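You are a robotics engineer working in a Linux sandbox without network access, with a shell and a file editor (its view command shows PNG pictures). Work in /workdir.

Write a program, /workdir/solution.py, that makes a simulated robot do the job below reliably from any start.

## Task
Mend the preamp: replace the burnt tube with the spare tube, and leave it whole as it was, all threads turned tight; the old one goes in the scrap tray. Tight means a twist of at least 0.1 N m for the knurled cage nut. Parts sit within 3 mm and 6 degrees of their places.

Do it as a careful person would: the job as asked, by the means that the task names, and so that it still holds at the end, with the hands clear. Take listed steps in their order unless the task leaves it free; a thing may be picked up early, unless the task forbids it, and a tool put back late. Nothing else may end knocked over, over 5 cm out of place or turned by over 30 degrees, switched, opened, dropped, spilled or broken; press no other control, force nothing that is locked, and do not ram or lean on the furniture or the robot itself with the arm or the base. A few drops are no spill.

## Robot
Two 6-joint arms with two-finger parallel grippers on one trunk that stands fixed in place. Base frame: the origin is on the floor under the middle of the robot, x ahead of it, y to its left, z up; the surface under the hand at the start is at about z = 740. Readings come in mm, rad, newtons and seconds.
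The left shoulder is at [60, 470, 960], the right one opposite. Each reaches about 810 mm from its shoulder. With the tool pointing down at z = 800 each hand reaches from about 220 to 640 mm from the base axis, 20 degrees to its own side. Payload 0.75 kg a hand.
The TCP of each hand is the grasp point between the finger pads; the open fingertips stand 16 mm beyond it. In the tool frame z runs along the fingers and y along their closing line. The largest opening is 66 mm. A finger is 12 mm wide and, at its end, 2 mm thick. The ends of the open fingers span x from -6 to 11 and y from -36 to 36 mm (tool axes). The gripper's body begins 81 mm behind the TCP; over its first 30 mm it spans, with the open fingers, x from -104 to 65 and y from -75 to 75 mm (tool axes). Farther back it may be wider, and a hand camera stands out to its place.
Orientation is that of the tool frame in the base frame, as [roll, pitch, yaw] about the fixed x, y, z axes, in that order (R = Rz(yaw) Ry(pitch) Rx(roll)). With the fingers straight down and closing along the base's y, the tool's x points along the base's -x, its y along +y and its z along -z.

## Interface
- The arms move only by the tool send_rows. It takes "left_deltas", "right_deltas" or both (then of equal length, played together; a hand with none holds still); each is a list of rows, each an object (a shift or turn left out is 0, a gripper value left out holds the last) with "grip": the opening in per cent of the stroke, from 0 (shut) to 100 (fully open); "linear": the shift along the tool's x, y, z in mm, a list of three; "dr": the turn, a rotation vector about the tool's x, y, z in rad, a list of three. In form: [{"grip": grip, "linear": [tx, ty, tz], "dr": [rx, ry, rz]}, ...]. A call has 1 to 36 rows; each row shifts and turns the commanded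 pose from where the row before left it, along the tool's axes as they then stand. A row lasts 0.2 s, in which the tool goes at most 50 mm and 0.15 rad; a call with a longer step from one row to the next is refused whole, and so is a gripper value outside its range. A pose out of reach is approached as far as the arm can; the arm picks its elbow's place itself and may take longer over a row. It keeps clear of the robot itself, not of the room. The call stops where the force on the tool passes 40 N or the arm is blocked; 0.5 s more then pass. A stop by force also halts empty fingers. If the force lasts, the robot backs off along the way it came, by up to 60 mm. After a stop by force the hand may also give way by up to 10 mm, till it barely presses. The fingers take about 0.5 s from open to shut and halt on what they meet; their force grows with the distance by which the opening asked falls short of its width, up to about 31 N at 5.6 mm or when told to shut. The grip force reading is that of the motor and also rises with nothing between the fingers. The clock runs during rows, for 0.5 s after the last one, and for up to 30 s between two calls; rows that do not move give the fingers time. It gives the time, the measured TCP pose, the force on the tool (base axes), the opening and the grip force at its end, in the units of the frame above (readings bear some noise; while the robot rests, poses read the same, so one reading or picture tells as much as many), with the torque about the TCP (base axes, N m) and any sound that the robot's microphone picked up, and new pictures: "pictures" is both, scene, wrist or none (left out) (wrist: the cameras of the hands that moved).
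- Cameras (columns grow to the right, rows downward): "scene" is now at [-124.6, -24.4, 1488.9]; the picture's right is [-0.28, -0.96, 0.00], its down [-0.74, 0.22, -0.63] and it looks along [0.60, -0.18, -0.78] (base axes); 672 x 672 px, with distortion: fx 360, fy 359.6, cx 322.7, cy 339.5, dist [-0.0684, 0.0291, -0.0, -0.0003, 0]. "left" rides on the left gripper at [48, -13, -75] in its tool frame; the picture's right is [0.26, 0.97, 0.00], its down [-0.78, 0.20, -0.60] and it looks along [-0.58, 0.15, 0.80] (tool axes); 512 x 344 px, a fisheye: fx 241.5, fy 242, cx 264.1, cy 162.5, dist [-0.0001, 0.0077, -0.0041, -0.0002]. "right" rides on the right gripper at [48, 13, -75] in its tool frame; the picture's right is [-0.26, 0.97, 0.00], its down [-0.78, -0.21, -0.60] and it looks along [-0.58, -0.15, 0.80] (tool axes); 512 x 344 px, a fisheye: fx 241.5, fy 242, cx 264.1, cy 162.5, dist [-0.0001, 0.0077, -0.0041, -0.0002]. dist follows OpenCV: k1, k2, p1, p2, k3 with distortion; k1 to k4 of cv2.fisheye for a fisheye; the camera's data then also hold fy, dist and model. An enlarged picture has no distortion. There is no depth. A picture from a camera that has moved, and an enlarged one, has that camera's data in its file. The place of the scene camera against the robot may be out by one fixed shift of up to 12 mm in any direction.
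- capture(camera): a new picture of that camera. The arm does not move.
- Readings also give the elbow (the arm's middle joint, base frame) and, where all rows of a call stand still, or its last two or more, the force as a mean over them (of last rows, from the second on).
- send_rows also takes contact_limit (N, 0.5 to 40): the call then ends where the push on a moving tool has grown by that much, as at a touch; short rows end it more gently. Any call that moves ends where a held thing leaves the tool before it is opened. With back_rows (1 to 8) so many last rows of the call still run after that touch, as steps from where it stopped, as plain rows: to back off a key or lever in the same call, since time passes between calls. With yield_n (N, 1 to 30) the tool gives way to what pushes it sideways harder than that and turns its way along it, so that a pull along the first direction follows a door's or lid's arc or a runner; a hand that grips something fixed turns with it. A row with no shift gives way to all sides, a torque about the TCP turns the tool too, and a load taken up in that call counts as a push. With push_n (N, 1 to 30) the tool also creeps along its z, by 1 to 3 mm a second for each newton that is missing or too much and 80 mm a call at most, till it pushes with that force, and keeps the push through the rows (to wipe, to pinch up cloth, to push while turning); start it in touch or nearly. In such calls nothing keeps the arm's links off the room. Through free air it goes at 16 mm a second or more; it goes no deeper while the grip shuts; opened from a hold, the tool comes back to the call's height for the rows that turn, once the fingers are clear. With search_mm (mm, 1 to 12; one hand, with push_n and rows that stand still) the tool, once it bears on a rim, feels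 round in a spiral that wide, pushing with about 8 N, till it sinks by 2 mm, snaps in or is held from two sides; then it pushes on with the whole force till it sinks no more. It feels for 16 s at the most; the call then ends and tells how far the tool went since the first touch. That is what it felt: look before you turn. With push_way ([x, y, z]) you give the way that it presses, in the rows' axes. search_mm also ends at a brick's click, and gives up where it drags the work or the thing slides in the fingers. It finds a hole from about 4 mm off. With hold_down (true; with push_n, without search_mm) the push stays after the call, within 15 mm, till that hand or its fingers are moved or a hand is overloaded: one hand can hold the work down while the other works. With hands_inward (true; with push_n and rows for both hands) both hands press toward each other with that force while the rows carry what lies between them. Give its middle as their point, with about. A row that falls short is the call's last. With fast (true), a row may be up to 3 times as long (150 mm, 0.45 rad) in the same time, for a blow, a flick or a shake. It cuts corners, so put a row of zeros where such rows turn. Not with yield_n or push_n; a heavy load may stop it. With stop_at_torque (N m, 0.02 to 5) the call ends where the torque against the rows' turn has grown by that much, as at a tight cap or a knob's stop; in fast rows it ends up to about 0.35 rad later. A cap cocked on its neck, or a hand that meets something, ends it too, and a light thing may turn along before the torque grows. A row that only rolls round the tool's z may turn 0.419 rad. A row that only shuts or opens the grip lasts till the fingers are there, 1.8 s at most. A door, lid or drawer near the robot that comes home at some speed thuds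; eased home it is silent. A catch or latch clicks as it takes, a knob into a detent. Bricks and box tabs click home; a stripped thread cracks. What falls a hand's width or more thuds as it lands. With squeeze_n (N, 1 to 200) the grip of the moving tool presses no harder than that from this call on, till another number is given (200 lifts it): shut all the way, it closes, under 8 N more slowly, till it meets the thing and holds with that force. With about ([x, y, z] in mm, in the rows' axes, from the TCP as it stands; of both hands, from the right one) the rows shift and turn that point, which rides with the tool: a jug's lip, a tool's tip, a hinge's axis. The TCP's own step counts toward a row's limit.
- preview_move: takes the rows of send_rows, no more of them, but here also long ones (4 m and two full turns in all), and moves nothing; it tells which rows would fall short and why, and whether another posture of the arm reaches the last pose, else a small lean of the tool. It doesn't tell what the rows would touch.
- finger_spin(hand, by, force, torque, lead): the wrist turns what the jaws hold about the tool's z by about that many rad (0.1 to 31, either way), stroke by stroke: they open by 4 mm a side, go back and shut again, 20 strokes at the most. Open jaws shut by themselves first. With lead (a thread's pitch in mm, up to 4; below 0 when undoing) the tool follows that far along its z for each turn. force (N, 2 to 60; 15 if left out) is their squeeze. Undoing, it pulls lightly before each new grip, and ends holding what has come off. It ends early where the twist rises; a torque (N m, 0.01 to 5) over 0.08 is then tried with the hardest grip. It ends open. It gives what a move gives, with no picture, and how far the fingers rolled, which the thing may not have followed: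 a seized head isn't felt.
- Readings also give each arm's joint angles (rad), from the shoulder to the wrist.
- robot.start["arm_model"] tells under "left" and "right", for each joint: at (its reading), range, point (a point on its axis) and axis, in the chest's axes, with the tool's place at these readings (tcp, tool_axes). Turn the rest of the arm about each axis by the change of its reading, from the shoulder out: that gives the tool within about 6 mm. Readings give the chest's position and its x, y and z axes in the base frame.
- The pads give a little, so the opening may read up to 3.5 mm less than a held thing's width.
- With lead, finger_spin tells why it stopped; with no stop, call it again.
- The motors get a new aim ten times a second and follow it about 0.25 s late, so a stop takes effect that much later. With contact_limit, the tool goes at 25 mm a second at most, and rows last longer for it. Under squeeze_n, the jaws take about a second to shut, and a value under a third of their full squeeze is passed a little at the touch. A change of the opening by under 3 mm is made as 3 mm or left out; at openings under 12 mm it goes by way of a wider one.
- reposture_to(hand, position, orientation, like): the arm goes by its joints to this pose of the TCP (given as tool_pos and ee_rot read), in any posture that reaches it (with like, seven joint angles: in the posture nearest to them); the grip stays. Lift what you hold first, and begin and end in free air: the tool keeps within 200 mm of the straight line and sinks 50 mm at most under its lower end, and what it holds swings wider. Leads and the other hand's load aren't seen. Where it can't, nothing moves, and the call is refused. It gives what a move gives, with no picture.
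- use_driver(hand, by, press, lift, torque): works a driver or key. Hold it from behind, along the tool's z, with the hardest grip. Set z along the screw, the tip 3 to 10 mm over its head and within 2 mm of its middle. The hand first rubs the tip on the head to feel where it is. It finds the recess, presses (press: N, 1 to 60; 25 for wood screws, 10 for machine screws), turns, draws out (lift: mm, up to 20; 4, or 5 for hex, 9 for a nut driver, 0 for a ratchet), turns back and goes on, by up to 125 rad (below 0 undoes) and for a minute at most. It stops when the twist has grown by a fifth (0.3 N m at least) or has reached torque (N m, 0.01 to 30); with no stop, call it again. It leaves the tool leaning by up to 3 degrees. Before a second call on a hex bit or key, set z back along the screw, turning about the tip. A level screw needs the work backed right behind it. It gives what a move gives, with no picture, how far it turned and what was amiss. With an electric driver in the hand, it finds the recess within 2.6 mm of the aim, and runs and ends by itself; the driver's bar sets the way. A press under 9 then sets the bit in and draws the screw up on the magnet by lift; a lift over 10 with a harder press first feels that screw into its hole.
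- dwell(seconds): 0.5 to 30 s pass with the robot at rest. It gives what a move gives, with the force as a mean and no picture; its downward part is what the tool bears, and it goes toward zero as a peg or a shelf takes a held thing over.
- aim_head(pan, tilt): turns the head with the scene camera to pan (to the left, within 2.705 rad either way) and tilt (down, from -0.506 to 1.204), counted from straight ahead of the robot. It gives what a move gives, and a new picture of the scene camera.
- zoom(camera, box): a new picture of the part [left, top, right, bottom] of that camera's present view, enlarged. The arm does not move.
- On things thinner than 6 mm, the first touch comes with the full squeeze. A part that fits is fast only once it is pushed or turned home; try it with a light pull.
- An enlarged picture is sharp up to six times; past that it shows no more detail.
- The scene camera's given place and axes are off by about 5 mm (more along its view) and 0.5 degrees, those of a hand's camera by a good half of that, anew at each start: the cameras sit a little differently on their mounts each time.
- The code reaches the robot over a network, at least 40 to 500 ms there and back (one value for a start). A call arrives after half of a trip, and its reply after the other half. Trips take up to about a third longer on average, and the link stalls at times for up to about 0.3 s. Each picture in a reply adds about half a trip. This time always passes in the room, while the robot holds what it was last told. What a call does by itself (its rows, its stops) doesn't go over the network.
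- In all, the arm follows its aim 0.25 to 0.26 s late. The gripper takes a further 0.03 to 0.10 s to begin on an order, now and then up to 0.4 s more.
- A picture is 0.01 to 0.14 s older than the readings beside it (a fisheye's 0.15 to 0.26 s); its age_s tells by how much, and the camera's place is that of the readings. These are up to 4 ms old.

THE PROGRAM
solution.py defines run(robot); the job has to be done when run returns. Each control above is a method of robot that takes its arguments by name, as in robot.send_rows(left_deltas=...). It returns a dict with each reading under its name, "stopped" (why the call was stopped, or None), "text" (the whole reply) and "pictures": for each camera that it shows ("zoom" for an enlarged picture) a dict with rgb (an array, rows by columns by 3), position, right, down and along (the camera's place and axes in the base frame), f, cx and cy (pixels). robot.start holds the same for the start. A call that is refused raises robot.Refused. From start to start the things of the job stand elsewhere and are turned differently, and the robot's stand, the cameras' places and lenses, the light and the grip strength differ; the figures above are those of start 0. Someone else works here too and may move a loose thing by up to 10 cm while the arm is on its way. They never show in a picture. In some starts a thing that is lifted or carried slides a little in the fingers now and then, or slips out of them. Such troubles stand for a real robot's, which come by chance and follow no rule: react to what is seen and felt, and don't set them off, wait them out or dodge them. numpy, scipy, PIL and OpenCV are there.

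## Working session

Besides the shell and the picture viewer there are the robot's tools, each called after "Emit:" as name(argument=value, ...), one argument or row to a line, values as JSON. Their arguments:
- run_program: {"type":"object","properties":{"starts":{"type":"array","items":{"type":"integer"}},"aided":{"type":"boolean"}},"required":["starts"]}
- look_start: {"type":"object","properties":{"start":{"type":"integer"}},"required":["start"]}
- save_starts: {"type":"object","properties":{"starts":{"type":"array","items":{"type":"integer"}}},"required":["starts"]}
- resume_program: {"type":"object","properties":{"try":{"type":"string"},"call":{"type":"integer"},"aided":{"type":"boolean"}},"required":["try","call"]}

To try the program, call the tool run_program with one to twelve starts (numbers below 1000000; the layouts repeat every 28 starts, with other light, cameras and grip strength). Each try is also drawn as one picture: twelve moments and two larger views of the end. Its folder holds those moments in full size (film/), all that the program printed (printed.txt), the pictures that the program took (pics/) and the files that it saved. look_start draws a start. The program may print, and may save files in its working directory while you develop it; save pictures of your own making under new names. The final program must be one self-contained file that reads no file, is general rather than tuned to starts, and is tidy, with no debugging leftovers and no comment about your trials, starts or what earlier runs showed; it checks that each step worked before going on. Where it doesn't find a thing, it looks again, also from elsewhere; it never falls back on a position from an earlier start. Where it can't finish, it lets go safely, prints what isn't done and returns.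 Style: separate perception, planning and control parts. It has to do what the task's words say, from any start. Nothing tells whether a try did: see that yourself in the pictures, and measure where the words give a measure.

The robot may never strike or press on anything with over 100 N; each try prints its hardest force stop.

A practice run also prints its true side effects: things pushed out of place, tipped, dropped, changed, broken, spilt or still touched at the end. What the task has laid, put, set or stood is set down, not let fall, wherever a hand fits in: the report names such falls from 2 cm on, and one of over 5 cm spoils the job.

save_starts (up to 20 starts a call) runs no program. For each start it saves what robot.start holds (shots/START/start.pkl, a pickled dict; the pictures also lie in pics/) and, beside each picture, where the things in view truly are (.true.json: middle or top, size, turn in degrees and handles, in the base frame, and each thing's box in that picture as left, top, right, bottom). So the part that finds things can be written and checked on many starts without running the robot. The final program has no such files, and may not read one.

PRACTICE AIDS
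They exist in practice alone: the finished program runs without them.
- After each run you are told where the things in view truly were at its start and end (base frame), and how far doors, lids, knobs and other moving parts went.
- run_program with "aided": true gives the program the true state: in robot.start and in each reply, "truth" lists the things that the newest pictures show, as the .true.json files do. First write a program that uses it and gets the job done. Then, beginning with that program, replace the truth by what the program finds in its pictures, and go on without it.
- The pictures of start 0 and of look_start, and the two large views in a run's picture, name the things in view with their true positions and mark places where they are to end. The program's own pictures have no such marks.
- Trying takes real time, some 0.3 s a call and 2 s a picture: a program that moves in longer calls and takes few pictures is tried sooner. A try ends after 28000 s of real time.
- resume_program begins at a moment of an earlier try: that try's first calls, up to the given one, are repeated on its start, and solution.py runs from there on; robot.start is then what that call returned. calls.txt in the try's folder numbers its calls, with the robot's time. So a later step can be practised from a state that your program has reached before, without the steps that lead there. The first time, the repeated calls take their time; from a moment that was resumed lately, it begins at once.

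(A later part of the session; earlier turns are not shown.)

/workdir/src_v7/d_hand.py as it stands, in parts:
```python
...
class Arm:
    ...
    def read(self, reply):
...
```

```bash
cd /workdir; sed -n 120,300p src/cc_plan.py; cat src/bd_fallen.py
```

```text
    return [(pose(Y * along) @ face @ pad_grasp(top, yaw * DEG, pitch * DEG), ((pitch - 18) / 25) ** 2 + abs(along) / 12)
            for along in alongs for yaw in (-90, 90) for pitch in (-20, -10, 0, 10, 20, 30, 40)]


def spun(frame, turns):
    return [frame @ flat(0 * Z, turn) for turn in turns]


def likenesses(thing, frame, rise=45.0, fitting=False):
    """The poses in which the thing is just as it is at frame; a round one is best taken where the fingers close level."""
    if isinstance(thing, (Bar, Cage)):
        return Options([frame], 0.0, rise, fitting)
    frames = spun(frame, np.arctan2(frame[2, 1], frame[2, 0]) + angles(32))
    if isinstance(thing, Nut) and frame[2, 2] < 0.5 and not thing.wrong_way_up:
        frames += [each @ thing.turned(Y * np.pi) for each in frames]
    slopes = np.abs(np.array(frames)[:, 2, 1])
    return Options(np.array(frames)[slopes < 0.45], 6 * slopes[slopes < 0.45], rise, fitting)


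def tray_places(tray):
    """The tube in the tray, lying or with its tip still raised."""
    frames, costs = [], []
    for tilt in np.array([2, 12, 22, 32]) * DEG:
        lowest = max(9 * np.cos(tilt), 14.5 * np.cos(tilt) - 11.5 * np.sin(tilt))
        lying = pose((-38.5, 0, TRAY_FLOOR + lowest), rot(Y * (np.pi / 2 - tilt)))
        for turn in np.array([0, -15, 15, -30, 30]) * DEG:
            for yaw in (turn, turn + np.pi):
                frames += spun(tray.frame @ flat(0 * Z, yaw) @ lying, (0, np.pi))
                costs += [8 * tilt ** 2 + 2 * turn ** 2] * 2
    return Options(frames, costs)


def parking_places(thing, free, others, near):
    """Spots on the bare table, the better the more room they leave round the other things."""
    spots = lattice((230, 620), (-400, 760), TABLE, 30)
    spots = spots[free.distance(spots) > 30]
    outline = carry(thing.rest, thing.surface)
    height = outline[:, 2].max()
    outline = outline[ConvexHull(outline[:, :2]).vertices] * [1, 1, 0]
    outline = np.vstack([outline + part * (np.roll(outline, 1, 0) - outline) for part in (0, 0.25, 0.5, 0.75)])
    frames, costs = [], []
    for yaw in angles(12):
        points = spots[:, None] + carry(flat(8 * Z, yaw), outline)
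        room = free.distance(points).min(1)
        cost = 6 * ramp(room, 55, 15) ** 2 + np.linalg.norm(spots[:, :2] - near[:2], axis=1) / 400
        for other in others:
            gap = other.extent.distance(carry(inv(other.frame), points)).min(1)
            cost += 4 * ramp(gap, other.berth + 1.4 * height, 20) ** 2
            room = np.minimum(room, gap - 10)
        for spot, spot_cost in zip(spots[room > 15], cost[room > 15]):
            variants = spun(flat(spot, yaw) @ thing.rest, (0, np.pi) if isinstance(thing, Tube) else (0,))
            frames += variants
            costs += [spot_cost] * len(variants)
    return Options(frames, costs)


def tilted(thing, places, tilts):
    """A spread of the places with the thing let go at each of the tilts, from which it drops onto its nearest face."""
    chosen = np.argsort(places.costs)[:2400]
    chosen, options = chosen[::len(chosen) // 1200 + 1], Options([])
    for tilt in tilts:
        frames = places.frames[chosen] @ thing.turned(Y * tilt)
        frames[:, 2, 3] = TABLE - (frames[:, 2, :3] @ thing.surface.T).min(1)
        options += Options(frames, places.costs[chosen] + 3 + 6 * np.sin(tilt) ** 2 * (abs(tilt) < 1))
    return options


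def mount_poses(hand, free, obstacles):
    """Tool poses at which the hand's camera sees its fingertips against bare table, the best first."""
    poses = np.array([upright(point, yaw, 25 * DEG) for point in lattice((260, 520), (-360, 560), TABLE + 130, 40)
                      for yaw in angles(8)])
    postures = hand.model.postures(poses)
    eyes = np.array([carry(frame, hand.mount[:3, 3]) for frame in poses])
    sights = poses[:, :3, 3] + 10 * poses[:, :3, 2] - eyes
    room = free.distance(eyes + sights * (TABLE - eyes[:, 2:]) / sights[:, 2:])
    costs = strain(hand, postures) + 6 * ramp(room, 130, 30) + np.abs(postures - hand.joints).sum(1) / 6
    order = np.argsort(costs)[:60]
    gaps = clearances(hand, postures[order], np.vstack([HAND_BALLS, finger_balls(66)]), obstacles)
    return poses[order[(gaps > 55) & np.isfinite(costs[order])]]


def lookout(hands, point, obstacles):
    """The hand and the tool pose from which its camera best sees round a point, or None."""
    best = (np.inf, None)
    turns = np.array([upright(0 * Z, yaw, pitch * DEG) for yaw in angles(8) for pitch in (-25, 0, 25)])
    for hand in hands:
        poses = shifted(turns, point) @ pose(-hand.mount[:3, 3] - 320 * unit((-0.25, 0, 1)))
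        postures = hand.model.postures(poses)
        slant = 1 + poses[:, 2, :3] @ unit((-0.25, 0, 1))
        costs = strain(hand, postures) + 12 * slant + np.abs(postures - hand.joints).sum(1) / 12
        costs[clearances(hand, postures, np.vstack([HAND_BALLS, finger_balls(66)]), obstacles) < 35] = np.inf
        if costs.min() < best[0]:
            best = costs.min(), (hand, poses[costs.argmin()])
    return best[1]


class Carry:
    """One pick and place: the thing is taken as if turned by turn, with the tool at grasp in that frame."""

    def __init__(self, cost, hand, turn, grasp, goal):
        self.cost, self.hand, self.turn, self.grasp, self.goal = cost, hand, turn, grasp, goal


def plan_carry(hands, thing, goals, obstacles):
    """The cheapest way to take the thing and put it at one of the goals, or None."""
    best, starts = None, likenesses(thing, thing.frame, thing.rise if thing.bearer else 45.0)
    for hand in hands:
        for grasp, cost in grasps_of(thing, goals.fitting):
            limit = (best.cost if best else np.inf) - cost
            taking, start = starts.best(hand, grasp, thing.opening, obstacles, limit)
            if start is not None:
                putting, goal = goals.best(hand, grasp, thing.opening, obstacles, limit - taking)
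                if goal is not None:
                    best = Carry(cost + taking + putting, hand, inv(thing.frame) @ start, grasp, goal)
    return best


def relay_places(hands, thing, places, goals, obstacles):
    """The places, each dearer by what it costs to carry the thing on from there to one of the goals."""
    onward = np.full(len(places.frames), np.inf)
    for hand, (grasp, cost) in itertools.product(hands, grasps_of(thing, goals.fitting)):
        cost += goals.best(hand, grasp, thing.opening, obstacles)[0]
        if np.isfinite(cost):
            low, high, costs = places.strains(hand, grasp)
            costs += cost + 6 * ramp(-(places.frames @ grasp)[:, 2, 2], 0.75, 0.55)
            chosen = np.argsort(places.costs + 2 * costs)[:60]
            chosen = chosen[costs[chosen] < onward[chosen]]
            if len(chosen):
                costs[chosen] += crowding(hand, low[chosen], high[chosen], thing.opening, obstacles)
                onward[chosen] = np.minimum(onward[chosen], costs[chosen])
    if isinstance(thing, Tube):
        onward = np.repeat(onward.reshape(-1, 2).min(1), 2)
    usable = np.isfinite(onward)
    return Options(places.frames[usable], (places.costs + 2 * onward)[usable])


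def turning_places(hands, nut, places, obstacles):
    """Places for a nut on its side, from which it can be taken by its other face and laid flat."""
    level = places.frames[:, 2, 2] > 0.99
    places = Options(places.frames[level], places.costs[level])
    sides = tilted(nut, places, (-np.pi / 2, np.pi / 2))
    sides = relay_places(hands, nut, sides, places + tilted(nut, places, nut.topples), obstacles)
    return tilted(nut, sides, (np.pi - 0.2, np.pi, np.pi + 0.2))


def plan_route(arm, goal, obstacles, pace):
    """Postures that take the tool straight up, across in joint space, and straight down to goal."""
    spheres = np.vstack([HAND_BALLS, finger_balls(arm.opening)])
    if arm.held:
        spheres = np.vstack([spheres, balls(carry(arm.held.place, arm.held.surface), 0)])
    end = arm.solve(goal)
    if end is None:
        raise Setback(f"the {arm.side} hand cannot reach {goal[:3, 3].round()}")
    legs = []
    for posture in (arm.joints, end):
        frame, ladder = arm.model.tool(posture), {0: [posture]}
        for height in (45, 100, 170, 250):
            try:
                ladder[height] = [posture, *arm.line([shifted(frame, Z * height)], min(pace, 22), posture)]
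            except Setback:
                break
        legs.append(ladder)
    best = (-np.inf, None)
    for up, down in sorted(itertools.product(*legs), key=sum):
        across = arm.arc(legs[0][up][-1], legs[1][down][-1], pace)
        gap = clearances(arm, np.array([legs[0][up][-1], *across]), spheres, obstacles).min()
        if gap > best[0] + 2:
            best = gap, legs[0][up][1:] + across + legs[1][down][-2::-1]
        if gap > 22:
            break
    if best[0] < 2:
        raise Setback(f"the {arm.side} hand has no free way to {goal[:3, 3].round()}")
    return best[1]


# ======================================================================
# Perception: a part that has fallen and may lie in any way
# ======================================================================

FALL_RANGE, VOXEL = 170.0, 4.0


class Sighting(Shades):
    """A picture, out by slack mm, with the bodies that are known to stand in it; covers spoil all that is in line with them."""

    def __init__(self, view, covers, bodies, slack):
        super().__init__(view, covers)
        self.others, self.slack = [*covers, *bodies], slack
        depth = np.minimum(cast(view.eye, self.rays, bodies)[0], 5000).reshape(self.pixels.shape[:2])
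        self.depth = cv2.resize(depth.astype(np.float32), (view.width, view.height), interpolation=cv2.INTER_NEAREST)

    def in_front(self, shade, points):
        """The shade where the points show, and one half where they are hidden."""
        depth = self.view.sample(self.view.project(points), self.depth)
        return np.where(np.linalg.norm(points - self.view.eye, axis=-1) < depth, self.at(shade, points), 0.5)


def colour_cores(part, sightings, point, count=3):
    """Middles and long axes that a nut or the bar may have round a point, where all pictures show its colour."""
    lines = [np.arange(low, high, VOXEL) for low, high in (*square(pose(point), FALL_RANGE), (TABLE + 3, TABLE + 175))]
    grid = np.stack(np.meshgrid(*lines, indexing="ij"), -1)
    columns = grid.reshape(-1, len(lines[2]), 3)
    scores = np.prod([sighting.in_front(part.shade, columns) for sighting in sightings], axis=0).reshape(grid.shape[:3])
    half, random = part.extent.high[1] - 3, np.random.default_rng(0)
    first, second = random.choice(grid.reshape(-1, 3)[np.argsort(-scores, axis=None)[:1500]], (2, 40000))
    axes = unit(second - first + random.normal(0, 1, first.shape))
    middles = first + axes * random.uniform(-half, half, (len(first), 1))
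    cores = middles[:, None] + np.linspace(-half, half, 15)[:, None] * axes[:, None]
    merits = map_coordinates(scores, np.moveaxis((cores - grid[0, 0, 0]) / VOXEL, -1, 0), order=1).mean(1)
    for _ in range(count):
        if merits.max() > 0.6 * 0.5 ** len(sightings):
            yield middles[merits.argmax()], axes[merits.argmax()]
        merits[np.linalg.norm(middles - middles[merits.argmax()], axis=1) < 14] = 0


def colour_guesses(part, sightings, point):
    """Poses of a nut or the bar round a point: where all pictures show its colour, or the last shows it on the table."""
    (_, spot), = sightings[-1].matches(part.marks, square(pose(point), FALL_RANGE), yaws_of(part, 4 * DEG), count=1)
    frames = []
    for middle, axis in ((carry(spot, 7 * Z), spot[:3, 1]), *colour_cores(part, sightings, point)):
        if isinstance(part, Nut):
            tilts = (0.6, np.pi / 2) if middle[2] > TABLE + 25 else (np.pi / 2,)
            turns = [rot(Z * yaw) @ rot(Y * tilt) for yaw in angles(8) for tilt in tilts] + [np.eye(3)]
        else:
            level = unit(np.cross(axis, Z))
            turns = [np.c_[level, axis, np.cross(level, axis)] @ rot(Y * tilt) for tilt in np.linspace(-1, 1, 5) * np.pi / 2]
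        frames += [pose(middle, turn) @ pose(-part.centre) for turn in turns]
    return frames


def seat_guesses(part, seat):
    """Poses in which the cage or a tube may have come to rest on its seat or over it."""
    if isinstance(part, Cage):
        return [twist_pose(np.r_[Z * lift, seat[:3, :3] @ (pitch, roll, 0)], carry(seat, CAGE_TOP * Z)) @ seat
                for lift in (0, 10, 22) for pitch in (-0.08, 0, 0.08) for roll in (-0.12, 0, 0.12)]
    leaning = [rot(Z * yaw) @ rot(Y * tilt) for yaw in angles(10) for tilt in (0.25, 0.5)]
    return [seat @ pose(4 * Z, turn) for turn in (np.eye(3), *leaning)]


def fit_loose(part, frame, sightings, spread):
    """The pose near frame that suits the pictures, taken in turn, and how it lies on each."""
    doubt, fits = np.diag(np.square(spread)), []
    for sighting in sightings:
        view, bodies, middle = sighting.view, [(part.solids, frame)], carry(frame, part.centre)
        doubt = doubt + np.diag([sighting.slack ** 2] * 3 + [0] * 3)
        reach = 2 * np.sqrt(np.trace(doubt[:3, :3]) / 3) * view.focal[0] / norm(middle - view.eye)
        start = search_picture(view, bodies, sighting.others, middle, reach, stride=max(1.5, reach / 7))
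        fits.append(fit_edges(view, bodies, sighting.others, middle, doubt, (6, 4, 3), start=start))
        if fits[-1].holds(0.3):
            frame, doubt = fits[-1].motion @ frame, fits[-1].covariance
    return frame, fits


def pose_of_fallen(part, guesses, sightings, things, support):
    """The pose at rest that the pictures bear out best, or None where fewer than two of them do."""
    def merit(fits):
        return sum(fit.merit * fit.support for fit in fits)

    spread = np.r_[2, 2, 2, np.full(3, part.play)]
    rough = sorted((fit_loose(part, frame, sightings, spread) for frame in guesses), key=lambda each: -merit(each[1]))
    found = []
    for frame, _ in rough[:6]:
        frame = at_rest(part, fit_loose(part, frame, sightings, spread)[0], things, sightings[-1].view.eye)
        found.append((frame, [fit_loose(part, frame, [sighting], spread * [1, 1, 1, 0.01, 0.01, 0.01])[1][0]
                              for sighting in sightings]))
    frame, fits = max(found, key=lambda each: merit(each[1]))
    return frame if sum(fit.holds(support, 20) for fit in fits) >= 2 else None


def at_rest(part, frame, things, eye):
    """A nut's or the bar's pose, trued to lie flat or on its side, and on a surface, where it nearly does.

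    With nothing to lean on it lies on the table, where the line of sight from eye takes it.
    """
    if not part.topples:
        return frame
    points, axis = carry(frame, part.surface), frame[:3, 2]
    on_table = isinstance(part, Nut) and frame[2, 3] < TABLE + 25 or all(
        solid.distance(carry(inv(thing.frame), points)).min() > 10 for thing in things for solid in thing.bulk)
    hinge = frame[:3, 1] if isinstance(part, Bar) else unit(np.cross(Z, axis))
    slant = wrap(np.arctan2(np.cross(Z, axis) @ hinge, axis[2]), np.pi / 2)
    if on_table or abs(slant) < 14 * DEG:
        frame = frame @ part.turned(-slant * hinge @ frame[:3, :3])
    if on_table:
        frame = frame @ part.turned(-np.arcsin(hinge[2]) * unit(np.cross(hinge, Z)) @ frame[:3, :3])
    height, sight = carry(frame, part.surface)[:, 2].min() - TABLE, frame[:3, 3] - eye
    if on_table:
        return shifted(frame, -height * sight / sight[2])
    gap = min(np.array([0, DECK, NUT_FOOT if isinstance(part, Nut) else 0]) - height, key=abs)
    return shifted(frame, Z * gap * (abs(gap) < 8))


def right_way_up(part, frame):
    """Of the poses in which a nut or the bar looks alike, one with its top up (on edge: its x axis), turned as it last was."""
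    if not part.topples:
        return frame
    up = 0 if isinstance(part, Bar) and abs(frame[2, 0]) > 0.7 else 2
    return max((frame @ part.turned(np.pi * axis) for axis in (0 * Z, X, Y, Z)),
               key=lambda each: 2 * np.sign(each[2, up]) + each[:3, 1] @ part.last[:3, 1])
```

```bash
cd /workdir; cat solution.py
cat > build.sh <<'E'
#!/bin/bash
cd /workdir; cat src/*.py > final.py; python -m pyflakes final.py 2>/dev/null; python -c "import ast;ast.parse(open('final.py').read())"; wc final.py
E
chmod +x build.sh; ./build.sh; sed -n 1,175p final.py
```

```text
import sys; sys.path.insert(0,'/workdir')
from devrun import go
def run(robot): go(robot)
  2755  16130 136424 final.py
import itertools

import cv2
import numpy as np
from scipy.ndimage import map_coordinates
from scipy.spatial import ConvexHull
from scipy.spatial.transform import Rotation


class Setback(Exception):
    """A step did not work."""


# ======================================================================
# Geometry helpers (mm, rad; poses are 4x4 matrices)
# ======================================================================

X, Y, Z = np.eye(3)
DEG = np.pi / 180
DOWN = np.diag([-1.0, 1.0, -1.0])


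def rot(vector):
    return Rotation.from_rotvec(np.array(vector, float)).as_matrix()


def rotvec(matrix):
    return Rotation.from_matrix(matrix).as_rotvec()


def from_axes(axes):
    """The exact rotation nearest to three axes that are given in rounded figures."""
    return Rotation.from_matrix(np.array(axes, float).T).as_matrix()


def pose(position=(0, 0, 0), rotation=np.eye(3)):
    result = np.eye(4)
    result[:3, :3] = rotation
    result[:3, 3] = position
    return result


def inv(frame):
    return pose(-frame[:3, :3].T @ frame[:3, 3], frame[:3, :3].T)


def carry(frame, points):
    return np.asarray(points, float) @ frame[:3, :3].T + frame[:3, 3]


def shifted(frame, shift):
    return pose(shift) @ frame


def twist_pose(twist, pivot):
    """The motion that turns by twist[3:] about pivot and shifts by twist[:3]."""
    turn = rot(twist[3:])
    return pose(pivot - turn @ pivot + twist[:3], turn)


def motions_about(pivot, shifts, turns):
    """twist_pose for many shifts and turns at once."""
    motions = np.tile(np.eye(4), (len(turns), 1, 1))
    motions[:, :3, :3] = Rotation.from_rotvec(turns).as_matrix()
    motions[:, :3, 3] = pivot - motions[:, :3, :3] @ pivot + shifts
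    return motions


def twist_between(start, end):
    return np.r_[end[:3, 3] - start[:3, 3], rotvec(end[:3, :3] @ start[:3, :3].T)]


def unit(vectors):
    vectors = np.asarray(vectors, float)
    return vectors / (np.linalg.norm(vectors, axis=-1, keepdims=True) + 1e-12)


def norm(vector):
    return float(np.linalg.norm(vector))


def wrap(angle, period=2 * np.pi):
    return (angle + period / 2) % period - period / 2


def ramp(values, zero, one):
    return np.clip((values - zero) / (one - zero), 0, 1)


def lattice(xs, ys, zs, spacing):
    """Points that fill a box, its faces included; each extent is a pair of limits or one number."""
    lines = [np.linspace(np.min(extent), np.max(extent), int(np.ceil(np.ptp(extent) / spacing)) + 1)
             for extent in (xs, ys, zs)]
    return np.stack(np.meshgrid(*lines, indexing="ij"), -1).reshape(-1, 3)


def angles(count):
    return np.linspace(-np.pi, np.pi, count, endpoint=False)


def circle(radius, z, x=0.0, y=0.0):
    around = angles(12)
    return np.c_[x + radius * np.cos(around), y + radius * np.sin(around), z + 0 * around]


def yaw_of(frame):
    return float(np.arctan2(frame[1, 0], frame[0, 0]))


def flat(position, yaw):
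    return pose(position, rot(Z * yaw))


def upright(position, yaw, pitch=0.0):
    """A tool pose that points down, turned by yaw and then leaned by pitch about its closing line."""
    return pose(position, rot(Z * yaw) @ DOWN @ rot(Y * pitch))


# ======================================================================
# Perception: cameras, solid models and edge fitting
# ======================================================================


class View:
    """One picture with its lens and its pose in the base frame."""

    def __init__(self, picture, finest=np.inf):
        """finest is the longest focal length (pixels) that is of use; a finer picture is scaled down to it."""
        scale = min(1.0, finest / picture["f"])
        self.rgb = cv2.resize(np.asarray(picture["rgb"]), None, fx=scale, fy=scale, interpolation=cv2.INTER_AREA)
        self.height, self.width = self.rgb.shape[:2]
        self.frame = pose(picture["position"], from_axes([picture["right"], picture["down"], picture["along"]]))
        self.focal = scale * np.array([picture["f"], picture.get("fy", picture["f"])])
        self.centre = scale * (np.array([picture["cx"], picture["cy"]]) + 0.5) - 0.5
        self.fisheye = picture.get("model") == "fisheye"
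        self.dist = np.zeros(5)
        given = np.asarray(picture.get("dist", []), float)
        self.dist[:len(given)] = given
        self.tones = cv2.GaussianBlur(np.sqrt(self.rgb.astype(np.float32) / 255), (0, 0), 0.7)

    @property
    def eye(self):
        return self.frame[:3, 3]

    def _gain(self, square):
        k = self.dist
        if self.fisheye:
            return 1 + square * (k[0] + square * (k[1] + square * (k[2] + square * k[3])))
        return 1 + square * (k[0] + square * (k[1] + square * k[4]))

    def _skew(self, plane):
        x, y = plane[..., 0], plane[..., 1]
        p, q = self.dist[2:4]
        square = x * x + y * y
        return np.stack([2 * p * x * y + q * (square + 2 * x * x),
                         2 * q * x * y + p * (square + 2 * y * y)], -1)

    def project(self, points):
        local = carry(inv(self.frame), points)
        if self.fisheye:
            radius = np.linalg.norm(local[..., :2], axis=-1, keepdims=True) + 1e-9
            angle = np.minimum(np.arctan2(radius, local[..., 2:]), 1.7)
            plane = local[..., :2] / radius * angle * self._gain(angle ** 2)
        else:
            plane = np.clip(local[..., :2] / np.maximum(local[..., 2:], 1e-3), -4, 4)
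            plane = plane * self._gain((plane ** 2).sum(-1, keepdims=True)) + self._skew(plane)
        return plane * self.focal + self.centre

    def rays(self, pixels):
        seen = (np.asarray(pixels, float) - self.centre) / self.focal
        plane = seen
        for _ in range(6):
            skew = 0 if self.fisheye else self._skew(plane)
            plane = (seen - skew) / self._gain((plane ** 2).sum(-1, keepdims=True))
        if self.fisheye:
```

Emit:
run_program(
  starts=[116,117,118,119,122,123,124,125,140,141,142,143],
  aided=true,
)

```text
start 116: the program ran to its end; ended at 1001 s after 625 calls; force stops 0; side effects: none; picture: runs/047_start116/film.png
truly, at the start (base frame, mm): clamp bar middle [407.0, 60.0, 868.0], turned -90.0 degrees; tube cage middle [407.0, 60.0, 841.0], turned -90.0 degrees; left tube middle [407.0, 107.0, 830.0], turned -90.0 degrees; spare tube middle [543.0, 279.0, 754.0], turned 82.0 degrees; right tube middle [407.0, 13.0, 830.0], turned -90.0 degrees; knurled cage nut middle [407.0, 148.0, 881.0], turned -90.0 degrees; knurled cage nut middle [407.0, -28.0, 881.0], turned -90.0 degrees; burnt tube middle [407.0, 60.0, 830.0], turned -90.0 degrees; scrap tray top [383.0, -178.0, 744.0], turned -68.0 degrees; scrap tray middle [383.0, -178.0, 753.0], turned -68.0 degrees; tube stand middle [309.0, 214.0, 749.0], turned -88.0 degrees; tube preamp middle [445.0, 60.0, 811.0], turned -90.0 degrees
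truly, at the end (base frame, mm): clamp bar middle [405.0, 61.0, 868.0], turned -90.0 degrees; tube cage middle [405.0, 61.0, 841.0], turned -90.0 degrees; left tube middle [406.0, 108.0, 830.0], turned -90.0 degrees; spare tube middle [406.0, 61.0, 830.0], turned 154.0 degrees; right tube middle [406.0, 14.0, 830.0], turned -90.0 degrees; knurled cage nut middle [406.0, 149.0, 881.0], turned -102.0 degrees; knurled cage nut middle [405.0, -27.0, 881.0], turned -120.0 degrees; burnt tube middle [381.0, -176.0, 758.0], turned -148.0 degrees; scrap tray top [383.0, -178.0, 744.0], turned -68.0 degrees; purple t-shirt middle [442.0, 734.0, 766.0], its own corners (two of the hem, then the upper outer ends) [[460.0, 726.0, 741.0], [426.0, 785.0, 741.0], [404.0, 821.0, 745.0], [508.0, 661.0, 741.0]], the middle of its top edge [442.0, 849.0, 741.0], 24% lying open

LEFT 0

start 117: the program ran to its end; ended at 1154 s after 675 calls; force stops 2, the hardest at 40 N; side effects: none; picture: runs/047_start117/film.png
truly, at the start (base frame, mm): clamp bar middle [407.0, 60.0, 868.0], turned -90.0 degrees; tube cage middle [407.0, 60.0, 841.0], turned -90.0 degrees; left tube middle [407.0, 107.0, 830.0], turned -90.0 degrees; spare tube middle [298.0, 188.0, 754.0], turned -137.0 degrees; right tube middle [407.0, 13.0, 830.0], turned -90.0 degrees; knurled cage nut middle [407.0, 148.0, 881.0], turned -90.0 degrees; knurled cage nut middle [407.0, -28.0, 881.0], turned -90.0 degrees; burnt tube middle [407.0, 60.0, 830.0], turned -90.0 degrees; scrap tray top [410.0, -167.0, 744.0], turned -86.0 degrees; scrap tray middle [410.0, -167.0, 753.0], turned -86.0 degrees; tube preamp middle [445.0, 60.0, 811.0], turned -90.0 degrees; tube stand middle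 [421.0, 244.0, 749.0], turned -77.0 degrees; preamp leaflet middle [678.0, 165.0, 873.0], turned -91.0 degrees
truly, at the end (base frame, mm): clamp bar middle [407.0, 60.0, 868.0], turned -91.0 degrees; tube cage middle [406.0, 61.0, 841.0], turned -91.0 degrees; left tube middle [407.0, 108.0, 830.0], turned -91.0 degrees; spare tube middle [406.0, 61.0, 830.0], turned 153.0 degrees; right tube middle [405.0, 14.0, 830.0], turned -91.0 degrees; knurled cage nut middle [407.0, 149.0, 881.0], turned -9.0 degrees; knurled cage nut middle [405.0, -27.0, 881.0], turned -110.0 degrees; burnt tube middle [406.0, -161.0, 758.0], turned -172.0 degrees; scrap tray top [410.0, -167.0, 744.0], turned -86.0 degrees; purple t-shirt middle [442.0, 734.0, 766.0], its own corners (two of the hem, then the upper outer ends) [[460.0, 726.0, 741.0], [426.0, 785.0, 741.0], [404.0, 821.0, 745.0], [508.0, 661.0, 741.0]], the middle of its top edge [442.0, 849.0, 741.0], 24% lying open

LEFT 0

start 118: the program ran to its end; ended at 1177 s after 674 calls; force stops 0; side effects: none; picture: runs/047_start118/film.png
truly, at the start (base frame, mm): clamp bar middle [457.0, -40.0, 868.0], turned -90.0 degrees; tube cage middle [457.0, -40.0, 841.0], turned -90.0 degrees; left tube middle [457.0, 7.0, 830.0], turned -90.0 degrees; spare tube middle [301.0, -60.0, 754.0], turned -73.0 degrees; right tube middle [457.0, -87.0, 830.0], turned -90.0 degrees; knurled cage nut middle [457.0, 48.0, 881.0], turned -90.0 degrees; knurled cage nut middle [457.0, -128.0, 881.0], turned -90.0 degrees; burnt tube middle [457.0, -40.0, 830.0], turned -90.0 degrees; scrap tray top [430.0, -237.0, 744.0], turned -85.0 degrees; tube stand middle [430.0, 232.0, 749.0], turned -105.0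 degrees; tube preamp middle [495.0, -40.0, 811.0], turned -90.0 degrees; scrap tray middle [430.0, -237.0, 753.0], turned -85.0 degrees
truly, at the end (base frame, mm): clamp bar middle [457.0, -39.0, 868.0], turned -90.0 degrees; tube cage middle [457.0, -39.0, 841.0], turned -91.0 degrees; left tube middle [457.0, 8.0, 830.0], turned -90.0 degrees; spare tube middle [457.0, -39.0, 830.0], turned 158.0 degrees; right tube middle [457.0, -86.0, 830.0], turned -90.0 degrees; knurled cage nut middle [457.0, 49.0, 881.0], turned -35.0 degrees; knurled cage nut middle [456.0, -127.0, 881.0], turned -139.0 degrees; burnt tube middle [436.0, -231.0, 758.0], turned -3.0 degrees; scrap tray top [430.0, -237.0, 744.0], turned -85.0 degrees; purple t-shirt middle [492.0, 634.0, 766.0], its own corners (two of the hem, then the upper outer ends) [[510.0, 626.0, 741.0], [476.0, 685.0, 741.0], [454.0, 721.0, 745.0], [558.0, 561.0, 741.0]], the middle of its top edge [492.0, 749.0, 741.0], 24% lying open

LEFT 0

start 119: the program ran to its end; ended at 1130 s after 621 calls; force stops 0; side effects: none; picture: runs/047_start119/film.png
truly, at the start (base frame, mm): clamp bar middle [407.0, 10.0, 868.0], turned -90.0 degrees; tube cage middle [407.0, 10.0, 841.0], turned -90.0 degrees; left tube middle [407.0, 57.0, 830.0], turned -90.0 degrees; spare tube middle [325.0, 94.0, 754.0], turned 169.0 degrees; right tube middle [407.0, -37.0, 830.0], turned -90.0 degrees; knurled cage nut middle [407.0, 98.0, 881.0], turned -90.0 degrees; knurled cage nut middle [407.0, -78.0, 881.0], turned -90.0 degrees; burnt tube middle [407.0, 10.0, 830.0], turned -90.0 degrees; scrap tray top [412.0, -220.0, 744.0], turned -93.0 degrees; tube stand middle [348.0, 245.0,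 749.0], turned -67.0 degrees; tube preamp middle [445.0, 10.0, 811.0], turned -90.0 degrees; scrap tray middle [412.0, -220.0, 753.0], turned -93.0 degrees
truly, at the end (base frame, mm): clamp bar middle [405.0, 12.0, 868.0], turned -90.0 degrees; tube cage middle [405.0, 12.0, 841.0], turned -90.0 degrees; left tube middle [406.0, 58.0, 830.0], turned -90.0 degrees; spare tube middle [406.0, 11.0, 830.0], turned 152.0 degrees; right tube middle [406.0, -36.0, 830.0], turned -90.0 degrees; knurled cage nut middle [407.0, 99.0, 881.0], turned -34.0 degrees; knurled cage nut middle [405.0, -77.0, 881.0], turned -121.0 degrees; burnt tube middle [418.0, -205.0, 758.0], turned 5.0 degrees; scrap tray top [412.0, -220.0, 744.0], turned -93.0 degrees; purple t-shirt middle [442.0, 684.0, 766.0], its own corners (two of the hem, then the upper outer ends) [[460.0, 676.0, 741.0], [426.0, 735.0, 741.0], [404.0, 771.0, 745.0], [508.0, 611.0, 741.0]], the middle of its top edge [442.0, 799.0, 741.0], 24% lying open
screw the right nut tight: the right nut is not where it was.
LEFT 0

start 122: the program ran to its end; ended at 1231 s after 690 calls; force stops 1, the hardest at 40 N; side effects: none; picture: runs/047_start122/film.png
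truly, at the start (base frame, mm): clamp bar middle [407.0, 60.0, 868.0], turned -90.0 degrees; tube cage middle [407.0, 60.0, 841.0], turned -90.0 degrees; left tube middle [407.0, 107.0, 830.0], turned -90.0 degrees; spare tube middle [414.0, 244.0, 754.0], turned 113.0 degrees; right tube middle [407.0, 13.0, 830.0], turned -90.0 degrees; knurled cage nut middle [407.0, 148.0, 881.0], turned -90.0 degrees; knurled cage nut middle [407.0, -28.0, 881.0], turned -90.0 degrees; burnt tube middle [407.0, 60.0, 830.0], turned -90.0 degrees; scrap tray top [363.0, -147.0, 744.0], turned -179.0 degrees; tube preamp middle [445.0, 60.0, 811.0], turned -90.0 degrees; tube stand middle [418.0, 342.0, 749.0], turned -71.0 degrees; scrap tray middle [363.0, -147.0, 753.0], turned -179.0 degrees
truly, at the end (base frame, mm): clamp bar middle [407.0, 61.0, 868.0], turned -91.0 degrees; tube cage middle [407.0, 60.0, 841.0], turned -91.0 degrees; left tube middle [407.0, 107.0, 830.0], turned -90.0 degrees; spare tube middle [407.0, 60.0, 830.0], turned 152.0 degrees; right tube middle [406.0, 13.0, 830.0], turned -90.0 degrees; knurled cage nut middle [407.0, 148.0, 881.0], turned -20.0 degrees; knurled cage nut middle [406.0, -28.0, 881.0], turned -71.0 degrees; burnt tube middle [374.0, -152.0, 758.0], turned -110.0 degrees; scrap tray top [363.0, -147.0, 744.0], turned -179.0 degrees; purple t-shirt middle [442.0, 734.0, 766.0], its own corners (two of the hem, then the upper outer ends) [[460.0, 726.0, 741.0], [426.0, 785.0, 741.0], [404.0, 821.0, 745.0], [508.0, 661.0, 741.0]], the middle of its top edge [442.0, 849.0, 741.0], 24% lying open; tube stand middle [418.0, 342.0, 749.0], turned -71.0 degrees
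screw the right nut tight: the right nut has slipped out of the fi
LEFT 0

start 123: the program ran to its end; ended at 1028 s after 704 calls; force stops 0; side effects: none; picture: runs/047_start123/film.png
truly, at the start (base frame, mm): clamp bar middle [357.0, 10.0, 868.0], turned -90.0 degrees; tube cage middle [357.0, 10.0, 841.0], turned -90.0 degrees; left tube middle [357.0, 57.0, 830.0], turned -90.0 degrees; spare tube middle [252.0, 81.0, 754.0], turned 55.0 degrees; right tube middle [357.0, -37.0, 830.0], turned -90.0 degrees; knurled cage nut middle [357.0, 98.0, 881.0], turned -90.0 degrees; knurled cage nut middle [357.0, -78.0, 881.0], turned -90.0 degrees; burnt tube middle [357.0, 10.0, 830.0], turned -90.0 degrees; scrap tray top [432.0, -233.0, 744.0], turned -92.0 degrees; tube preamp middle [395.0, 10.0, 811.0], turned -90.0 degrees; tube stand middle [412.0, 209.0, 749.0], turned -89.0 degrees; preamp leaflet middle [660.0, 22.0, 873.0], turned -105.0 degrees; scrap tray middle [432.0, -233.0, 753.0], turned -92.0 degrees
truly, at the end (base frame, mm): clamp bar middle [357.0, 10.0, 868.0], turned -90.0 degrees; tube cage middle [357.0, 10.0, 841.0], turned -90.0 degrees; left tube middle [357.0, 58.0, 830.0], turned -90.0 degrees; spare tube middle [356.0, 11.0, 830.0], turned 155.0 degrees; right tube middle [356.0, -36.0, 830.0], turned -90.0 degrees; knurled cage nut middle [357.0, 99.0, 881.0], turned -53.0 degrees; knurled cage nut middle [356.0, -77.0, 881.0], turned -108.0 degrees; burnt tube middle [437.0, -231.0, 758.0], turned 9.0 degrees; scrap tray top [437.0, -233.0, 744.0], turned -91.0 degrees; purple t-shirt middle [392.0, 684.0, 766.0], its own corners (two of the hem, then the upper outer ends) [[410.0, 676.0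, 741.0], [376.0, 735.0, 741.0], [354.0, 771.0, 745.0], [458.0, 611.0, 741.0]], the middle of its top edge [392.0, 799.0, 741.0], 24% lying open
take the clamp bar off: the clamp bar has slipped out of the finge
LEFT 0

start 124: the program ran to its end; ended at 1142 s after 776 calls; force stops 0; side effects: none; picture: runs/047_start124/film.png
truly, at the start (base frame, mm): clamp bar middle [457.0, 160.0, 868.0], turned -90.0 degrees; tube cage middle [457.0, 160.0, 841.0], turned -90.0 degrees; left tube middle [457.0, 207.0, 830.0], turned -90.0 degrees; spare tube middle [316.0, 296.0, 754.0], turned -110.0 degrees; right tube middle [457.0, 113.0, 830.0], turned -90.0 degrees; knurled cage nut middle [457.0, 248.0, 881.0], turned -90.0 degrees; knurled cage nut middle [457.0, 72.0, 881.0], turned -90.0 degrees; burnt tube middle [457.0, 160.0, 830.0], turned -90.0 degrees; scrap tray top [460.0, -67.0, 744.0], turned -92.0 degrees; scrap tray middle [460.0, -67.0, 753.0], turned -92.0 degrees; tube preamp middle [495.0, 160.0, 811.0], turned -90.0 degrees; tube stand middle [424.0, 347.0, 749.0], turned -111.0 degrees
truly, at the end (base frame, mm): clamp bar middle [454.0, 160.0, 868.0], turned -90.0 degrees; tube cage middle [454.0, 162.0, 841.0], turned -90.0 degrees; left tube middle [454.0, 208.0, 830.0], turned -90.0 degrees; spare tube middle [454.0, 161.0, 830.0], turned 154.0 degrees; right tube middle [454.0, 114.0, 830.0], turned -90.0 degrees; knurled cage nut middle [454.0, 249.0, 881.0], turned -45.0 degrees; knurled cage nut middle [454.0, 73.0, 881.0], turned -67.0 degrees; burnt tube middle [467.0, -72.0, 758.0], turned 30.0 degrees; scrap tray top [460.0, -67.0, 744.0], turned -92.0 degrees; tube stand middle [424.0, 347.0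, 749.0], turned -111.0 degrees
fit the cage: the cage is not where it was.
screw the right nut tight: the right nut has slipped out of the fi
screw the right nut tight: the right nut has slipped out of the fi
LEFT 0

start 125: the program ran to its end; ended at 1124 s after 770 calls; force stops 0; side effects: none; picture: runs/047_start125/film.png
truly, at the start (base frame, mm): clamp bar middle [457.0, 110.0, 868.0], turned -90.0 degrees; tube cage middle [457.0, 110.0, 841.0], turned -90.0 degrees; left tube middle [457.0, 157.0, 830.0], turned -90.0 degrees; spare tube middle [420.0, 335.0, 754.0], turned 129.0 degrees; right tube middle [457.0, 63.0, 830.0], turned -90.0 degrees; knurled cage nut middle [457.0, 198.0, 881.0], turned -90.0 degrees; knurled cage nut middle [457.0, 22.0, 881.0], turned -90.0 degrees; burnt tube middle [457.0, 110.0, 830.0], turned -90.0 degrees; scrap tray top [417.0, -140.0, 744.0], turned -62.0 degrees; scrap tray middle [417.0, -140.0, 753.0], turned -62.0 degrees; tube stand middle [302.0, 199.0, 749.0], turned -91.0 degrees; tube preamp middle [495.0, 110.0, 811.0], turned -90.0 degrees
truly, at the end (base frame, mm): clamp bar middle [421.0, 107.0, 868.0], turned -62.0 degrees; tube cage middle [422.0, 107.0, 841.0], turned -63.0 degrees; left tube middle [400.0, 150.0, 830.0], turned -63.0 degrees; spare tube middle [422.0, 108.0, 830.0], turned -179.0 degrees; right tube middle [443.0, 66.0, 830.0], turned -63.0 degrees; knurled cage nut middle [381.0, 186.0, 881.0], turned 3.0 degrees; knurled cage nut middle [462.0, 30.0, 881.0], turned -36.0 degrees; burnt tube middle [419.0, -142.0, 758.0], turned 26.0 degrees; scrap tray top [418.0, -140.0, 744.0], turned -62.0 degrees; purple t-shirt middle [492.0, 784.0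, 766.0], its own corners (two of the hem, then the upper outer ends) [[510.0, 776.0, 741.0], [476.0, 835.0, 741.0], [454.0, 871.0, 745.0], [558.0, 711.0, 741.0]], the middle of its top edge [492.0, 899.0, 741.0], 24% lying open
lay the burnt tube in the scrap tray: there is no place for the bu
screw the right nut tight: the preamp is not where it was.
LEFT 0

start 140: the program ran to its end; ended at 1220 s after 638 calls; force stops 0; side effects: none; picture: runs/047_start140/film.png
truly, at the start (base frame, mm): clamp bar middle [357.0, -40.0, 868.0], turned -90.0 degrees; tube cage middle [357.0, -40.0, 841.0], turned -90.0 degrees; left tube middle [357.0, 7.0, 830.0], turned -90.0 degrees; spare tube middle [206.0, 57.0, 754.0], turned 8.0 degrees; right tube middle [357.0, -87.0, 830.0], turned -90.0 degrees; knurled cage nut middle [357.0, 48.0, 881.0], turned -90.0 degrees; knurled cage nut middle [357.0, -128.0, 881.0], turned -90.0 degrees; burnt tube middle [357.0, -40.0, 830.0], turned -90.0 degrees; scrap tray top [463.0, -255.0, 744.0], turned -96.0 degrees; tube preamp middle [395.0, -40.0, 811.0], turned -90.0 degrees; tube stand middle [429.0, 227.0, 749.0], turned -117.0 degrees; preamp leaflet middle [670.0, 56.0, 873.0], turned -102.0 degrees; scrap tray middle [463.0, -255.0, 753.0], turned -96.0 degrees
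truly, at the end (base frame, mm): clamp bar middle [357.0, -40.0, 868.0], turned -90.0 degrees; tube cage middle [357.0, -39.0, 841.0], turned -90.0 degrees; left tube middle [357.0, 8.0, 830.0], turned -90.0 degrees; spare tube middle [356.0, -39.0, 830.0], turned 153.0 degrees; right tube middle [356.0, -86.0, 830.0], turned -90.0 degrees; knurled cage nut middle [357.0, 49.0, 881.0], turned -38.0 degrees; knurled cage nut middle [356.0, -127.0, 881.0], turned -99.0 degrees; burnt tube middle [467.0, -252.0, 758.0], turned -9.0 degrees; scrap tray top [463.0, -255.0, 744.0], turned -96.0 degrees; purple t-shirt middle [392.0, 634.0, 766.0], its own corners (two of the hem, then the upper outer ends) [[410.0, 626.0, 741.0], [376.0, 685.0, 741.0], [354.0, 721.0, 745.0], [458.0, 561.0, 741.0]], the middle of its top edge [392.0, 749.0, 741.0], 24% lying open

LEFT 0

start 141: the program ran to its end; ended at 1117 s after 685 calls; force stops 0; side effects: none; picture: runs/047_start141/film.png
truly, at the start (base frame, mm): clamp bar middle [407.0, 60.0, 868.0], turned -90.0 degrees; tube cage middle [407.0, 60.0, 841.0], turned -90.0 degrees; left tube middle [407.0, 107.0, 830.0], turned -90.0 degrees; spare tube middle [347.0, 368.0, 754.0], turned -138.0 degrees; right tube middle [407.0, 13.0, 830.0], turned -90.0 degrees; knurled cage nut middle [407.0, 148.0, 881.0], turned -90.0 degrees; knurled cage nut middle [407.0, -28.0, 881.0], turned -90.0 degrees; burnt tube middle [407.0, 60.0, 830.0], turned -90.0 degrees; scrap tray top [455.0, -174.0, 744.0], turned -77.0 degrees; scrap tray middle [455.0, -174.0, 753.0], turned -77.0 degrees; tube preamp middle [445.0, 60.0, 811.0], turned -90.0 degrees; tube stand middle [418.0, 239.0, 749.0],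 turned -53.0 degrees
truly, at the end (base frame, mm): clamp bar middle [406.0, 61.0, 868.0], turned -91.0 degrees; tube cage middle [406.0, 61.0, 841.0], turned -91.0 degrees; left tube middle [407.0, 107.0, 830.0], turned -91.0 degrees; spare tube middle [406.0, 60.0, 830.0], turned 154.0 degrees; right tube middle [406.0, 13.0, 830.0], turned -91.0 degrees; knurled cage nut middle [407.0, 148.0, 881.0], turned -92.0 degrees; knurled cage nut middle [405.0, -28.0, 881.0], turned -26.0 degrees; burnt tube middle [453.0, -169.0, 758.0], turned -160.0 degrees; scrap tray top [455.0, -174.0, 744.0], turned -77.0 degrees; purple t-shirt middle [442.0, 734.0, 766.0], its own corners (two of the hem, then the upper outer ends) [[460.0, 726.0, 741.0], [426.0, 785.0, 741.0], [404.0, 821.0, 745.0], [508.0, 661.0, 741.0]], the middle of its top edge [442.0, 849.0, 741.0], 24% lying open
screw the left nut tight: the left nut is not where it was.
LEFT 0

start 142: the program ran to its end; ended at 1127 s after 698 calls; force stops 1, the hardest at 40 N; side effects: none; picture: runs/047_start142/film.png
truly, at the start (base frame, mm): clamp bar middle [457.0, 60.0, 868.0], turned -90.0 degrees; tube cage middle [457.0, 60.0, 841.0], turned -90.0 degrees; left tube middle [457.0, 107.0, 830.0], turned -90.0 degrees; spare tube middle [441.0, 367.0, 754.0], turned 161.0 degrees; right tube middle [457.0, 13.0, 830.0], turned -90.0 degrees; knurled cage nut middle [457.0, 148.0, 881.0], turned -90.0 degrees; knurled cage nut middle [457.0, -28.0, 881.0], turned -90.0 degrees; burnt tube middle [457.0, 60.0, 830.0], turned -90.0 degrees; scrap tray top [490.0, -153.0, 744.0], turned -123.0 degrees; tube stand middle [424.0, 235.0, 749.0], turned -60.0 degrees; tube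 preamp middle [495.0, 60.0, 811.0], turned -90.0 degrees; scrap tray middle [490.0, -153.0, 753.0], turned -123.0 degrees
truly, at the end (base frame, mm): clamp bar middle [456.0, 61.0, 868.0], turned -90.0 degrees; tube cage middle [455.0, 61.0, 841.0], turned -90.0 degrees; left tube middle [456.0, 108.0, 830.0], turned -90.0 degrees; spare tube middle [456.0, 61.0, 830.0], turned 155.0 degrees; right tube middle [456.0, 14.0, 830.0], turned -90.0 degrees; knurled cage nut middle [456.0, 149.0, 881.0], turned -48.0 degrees; knurled cage nut middle [456.0, -27.0, 881.0], turned -13.0 degrees; burnt tube middle [494.0, -149.0, 758.0], turned 147.0 degrees; scrap tray top [490.0, -152.0, 744.0], turned -123.0 degrees; purple t-shirt middle [492.0, 734.0, 766.0], its own corners (two of the hem, then the upper outer ends) [[510.0, 726.0, 741.0], [476.0, 785.0, 741.0], [454.0, 821.0, 745.0], [558.0, 661.0, 741.0]], the middle of its top edge [492.0, 849.0, 741.0], 24% lying open
take the cage off: the cage has slipped out of the fingers.
LEFT 0

start 143: the program ran to its end; ended at 1455 s after 812 calls; force stops 0; side effects: none; picture: runs/047_start143/film.png
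truly, at the start (base frame, mm): clamp bar middle [457.0, 60.0, 868.0], turned -90.0 degrees; tube cage middle [457.0, 60.0, 841.0], turned -90.0 degrees; left tube middle [457.0, 107.0, 830.0], turned -90.0 degrees; spare tube middle [347.0, 63.0, 754.0], turned -9.0 degrees; right tube middle [457.0, 13.0, 830.0], turned -90.0 degrees; knurled cage nut middle [457.0, 148.0, 881.0], turned -90.0 degrees; knurled cage nut middle [457.0, -28.0, 881.0], turned -90.0 degrees; burnt tube middle [457.0, 60.0, 830.0], turned -90.0 degrees; scrap tray top [424.0, -205.0, 744.0], turned -52.0 degrees; purple t-shirt middle [492.0, 734.0, 766.0], its own corners (two of the hem, then the upper outer ends) [[510.0, 726.0, 741.0], [476.0, 785.0, 741.0], [454.0, 821.0, 745.0], [558.0, 661.0, 741.0]], the middle of its top edge [492.0, 849.0, 741.0], 24% lying open; scrap tray middle [424.0, -205.0, 753.0], turned -52.0 degrees; tube preamp middle [495.0, 60.0, 811.0], turned -90.0 degrees
truly, at the end (base frame, mm): clamp bar middle [455.0, 60.0, 868.0], turned -90.0 degrees; tube cage middle [456.0, 60.0, 841.0], turned -90.0 degrees; left tube middle [456.0, 107.0, 830.0], turned -90.0 degrees; spare tube middle [456.0, 60.0, 830.0], turned 154.0 degrees; right tube middle [456.0, 13.0, 830.0], turned -90.0 degrees; knurled cage nut middle [456.0, 148.0, 881.0], turned -64.0 degrees; knurled cage nut middle [456.0, -28.0, 881.0], turned 60.0 degrees; burnt tube middle [423.0, -205.0, 758.0], turned -139.0 degrees; scrap tray top [424.0, -205.0, 744.0], turned -52.0 degrees; purple t-shirt middle [492.0, 734.0, 766.0], its own corners (two of the hem, then the upper outer ends) [[510.0, 726.0, 741.0], [476.0, 785.0, 741.0], [454.0, 821.0, 745.0], [558.0, 661.0, 741.0]],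 the middle of its top edge [492.0, 849.0, 741.0], 24% lying open

LEFT 0
```

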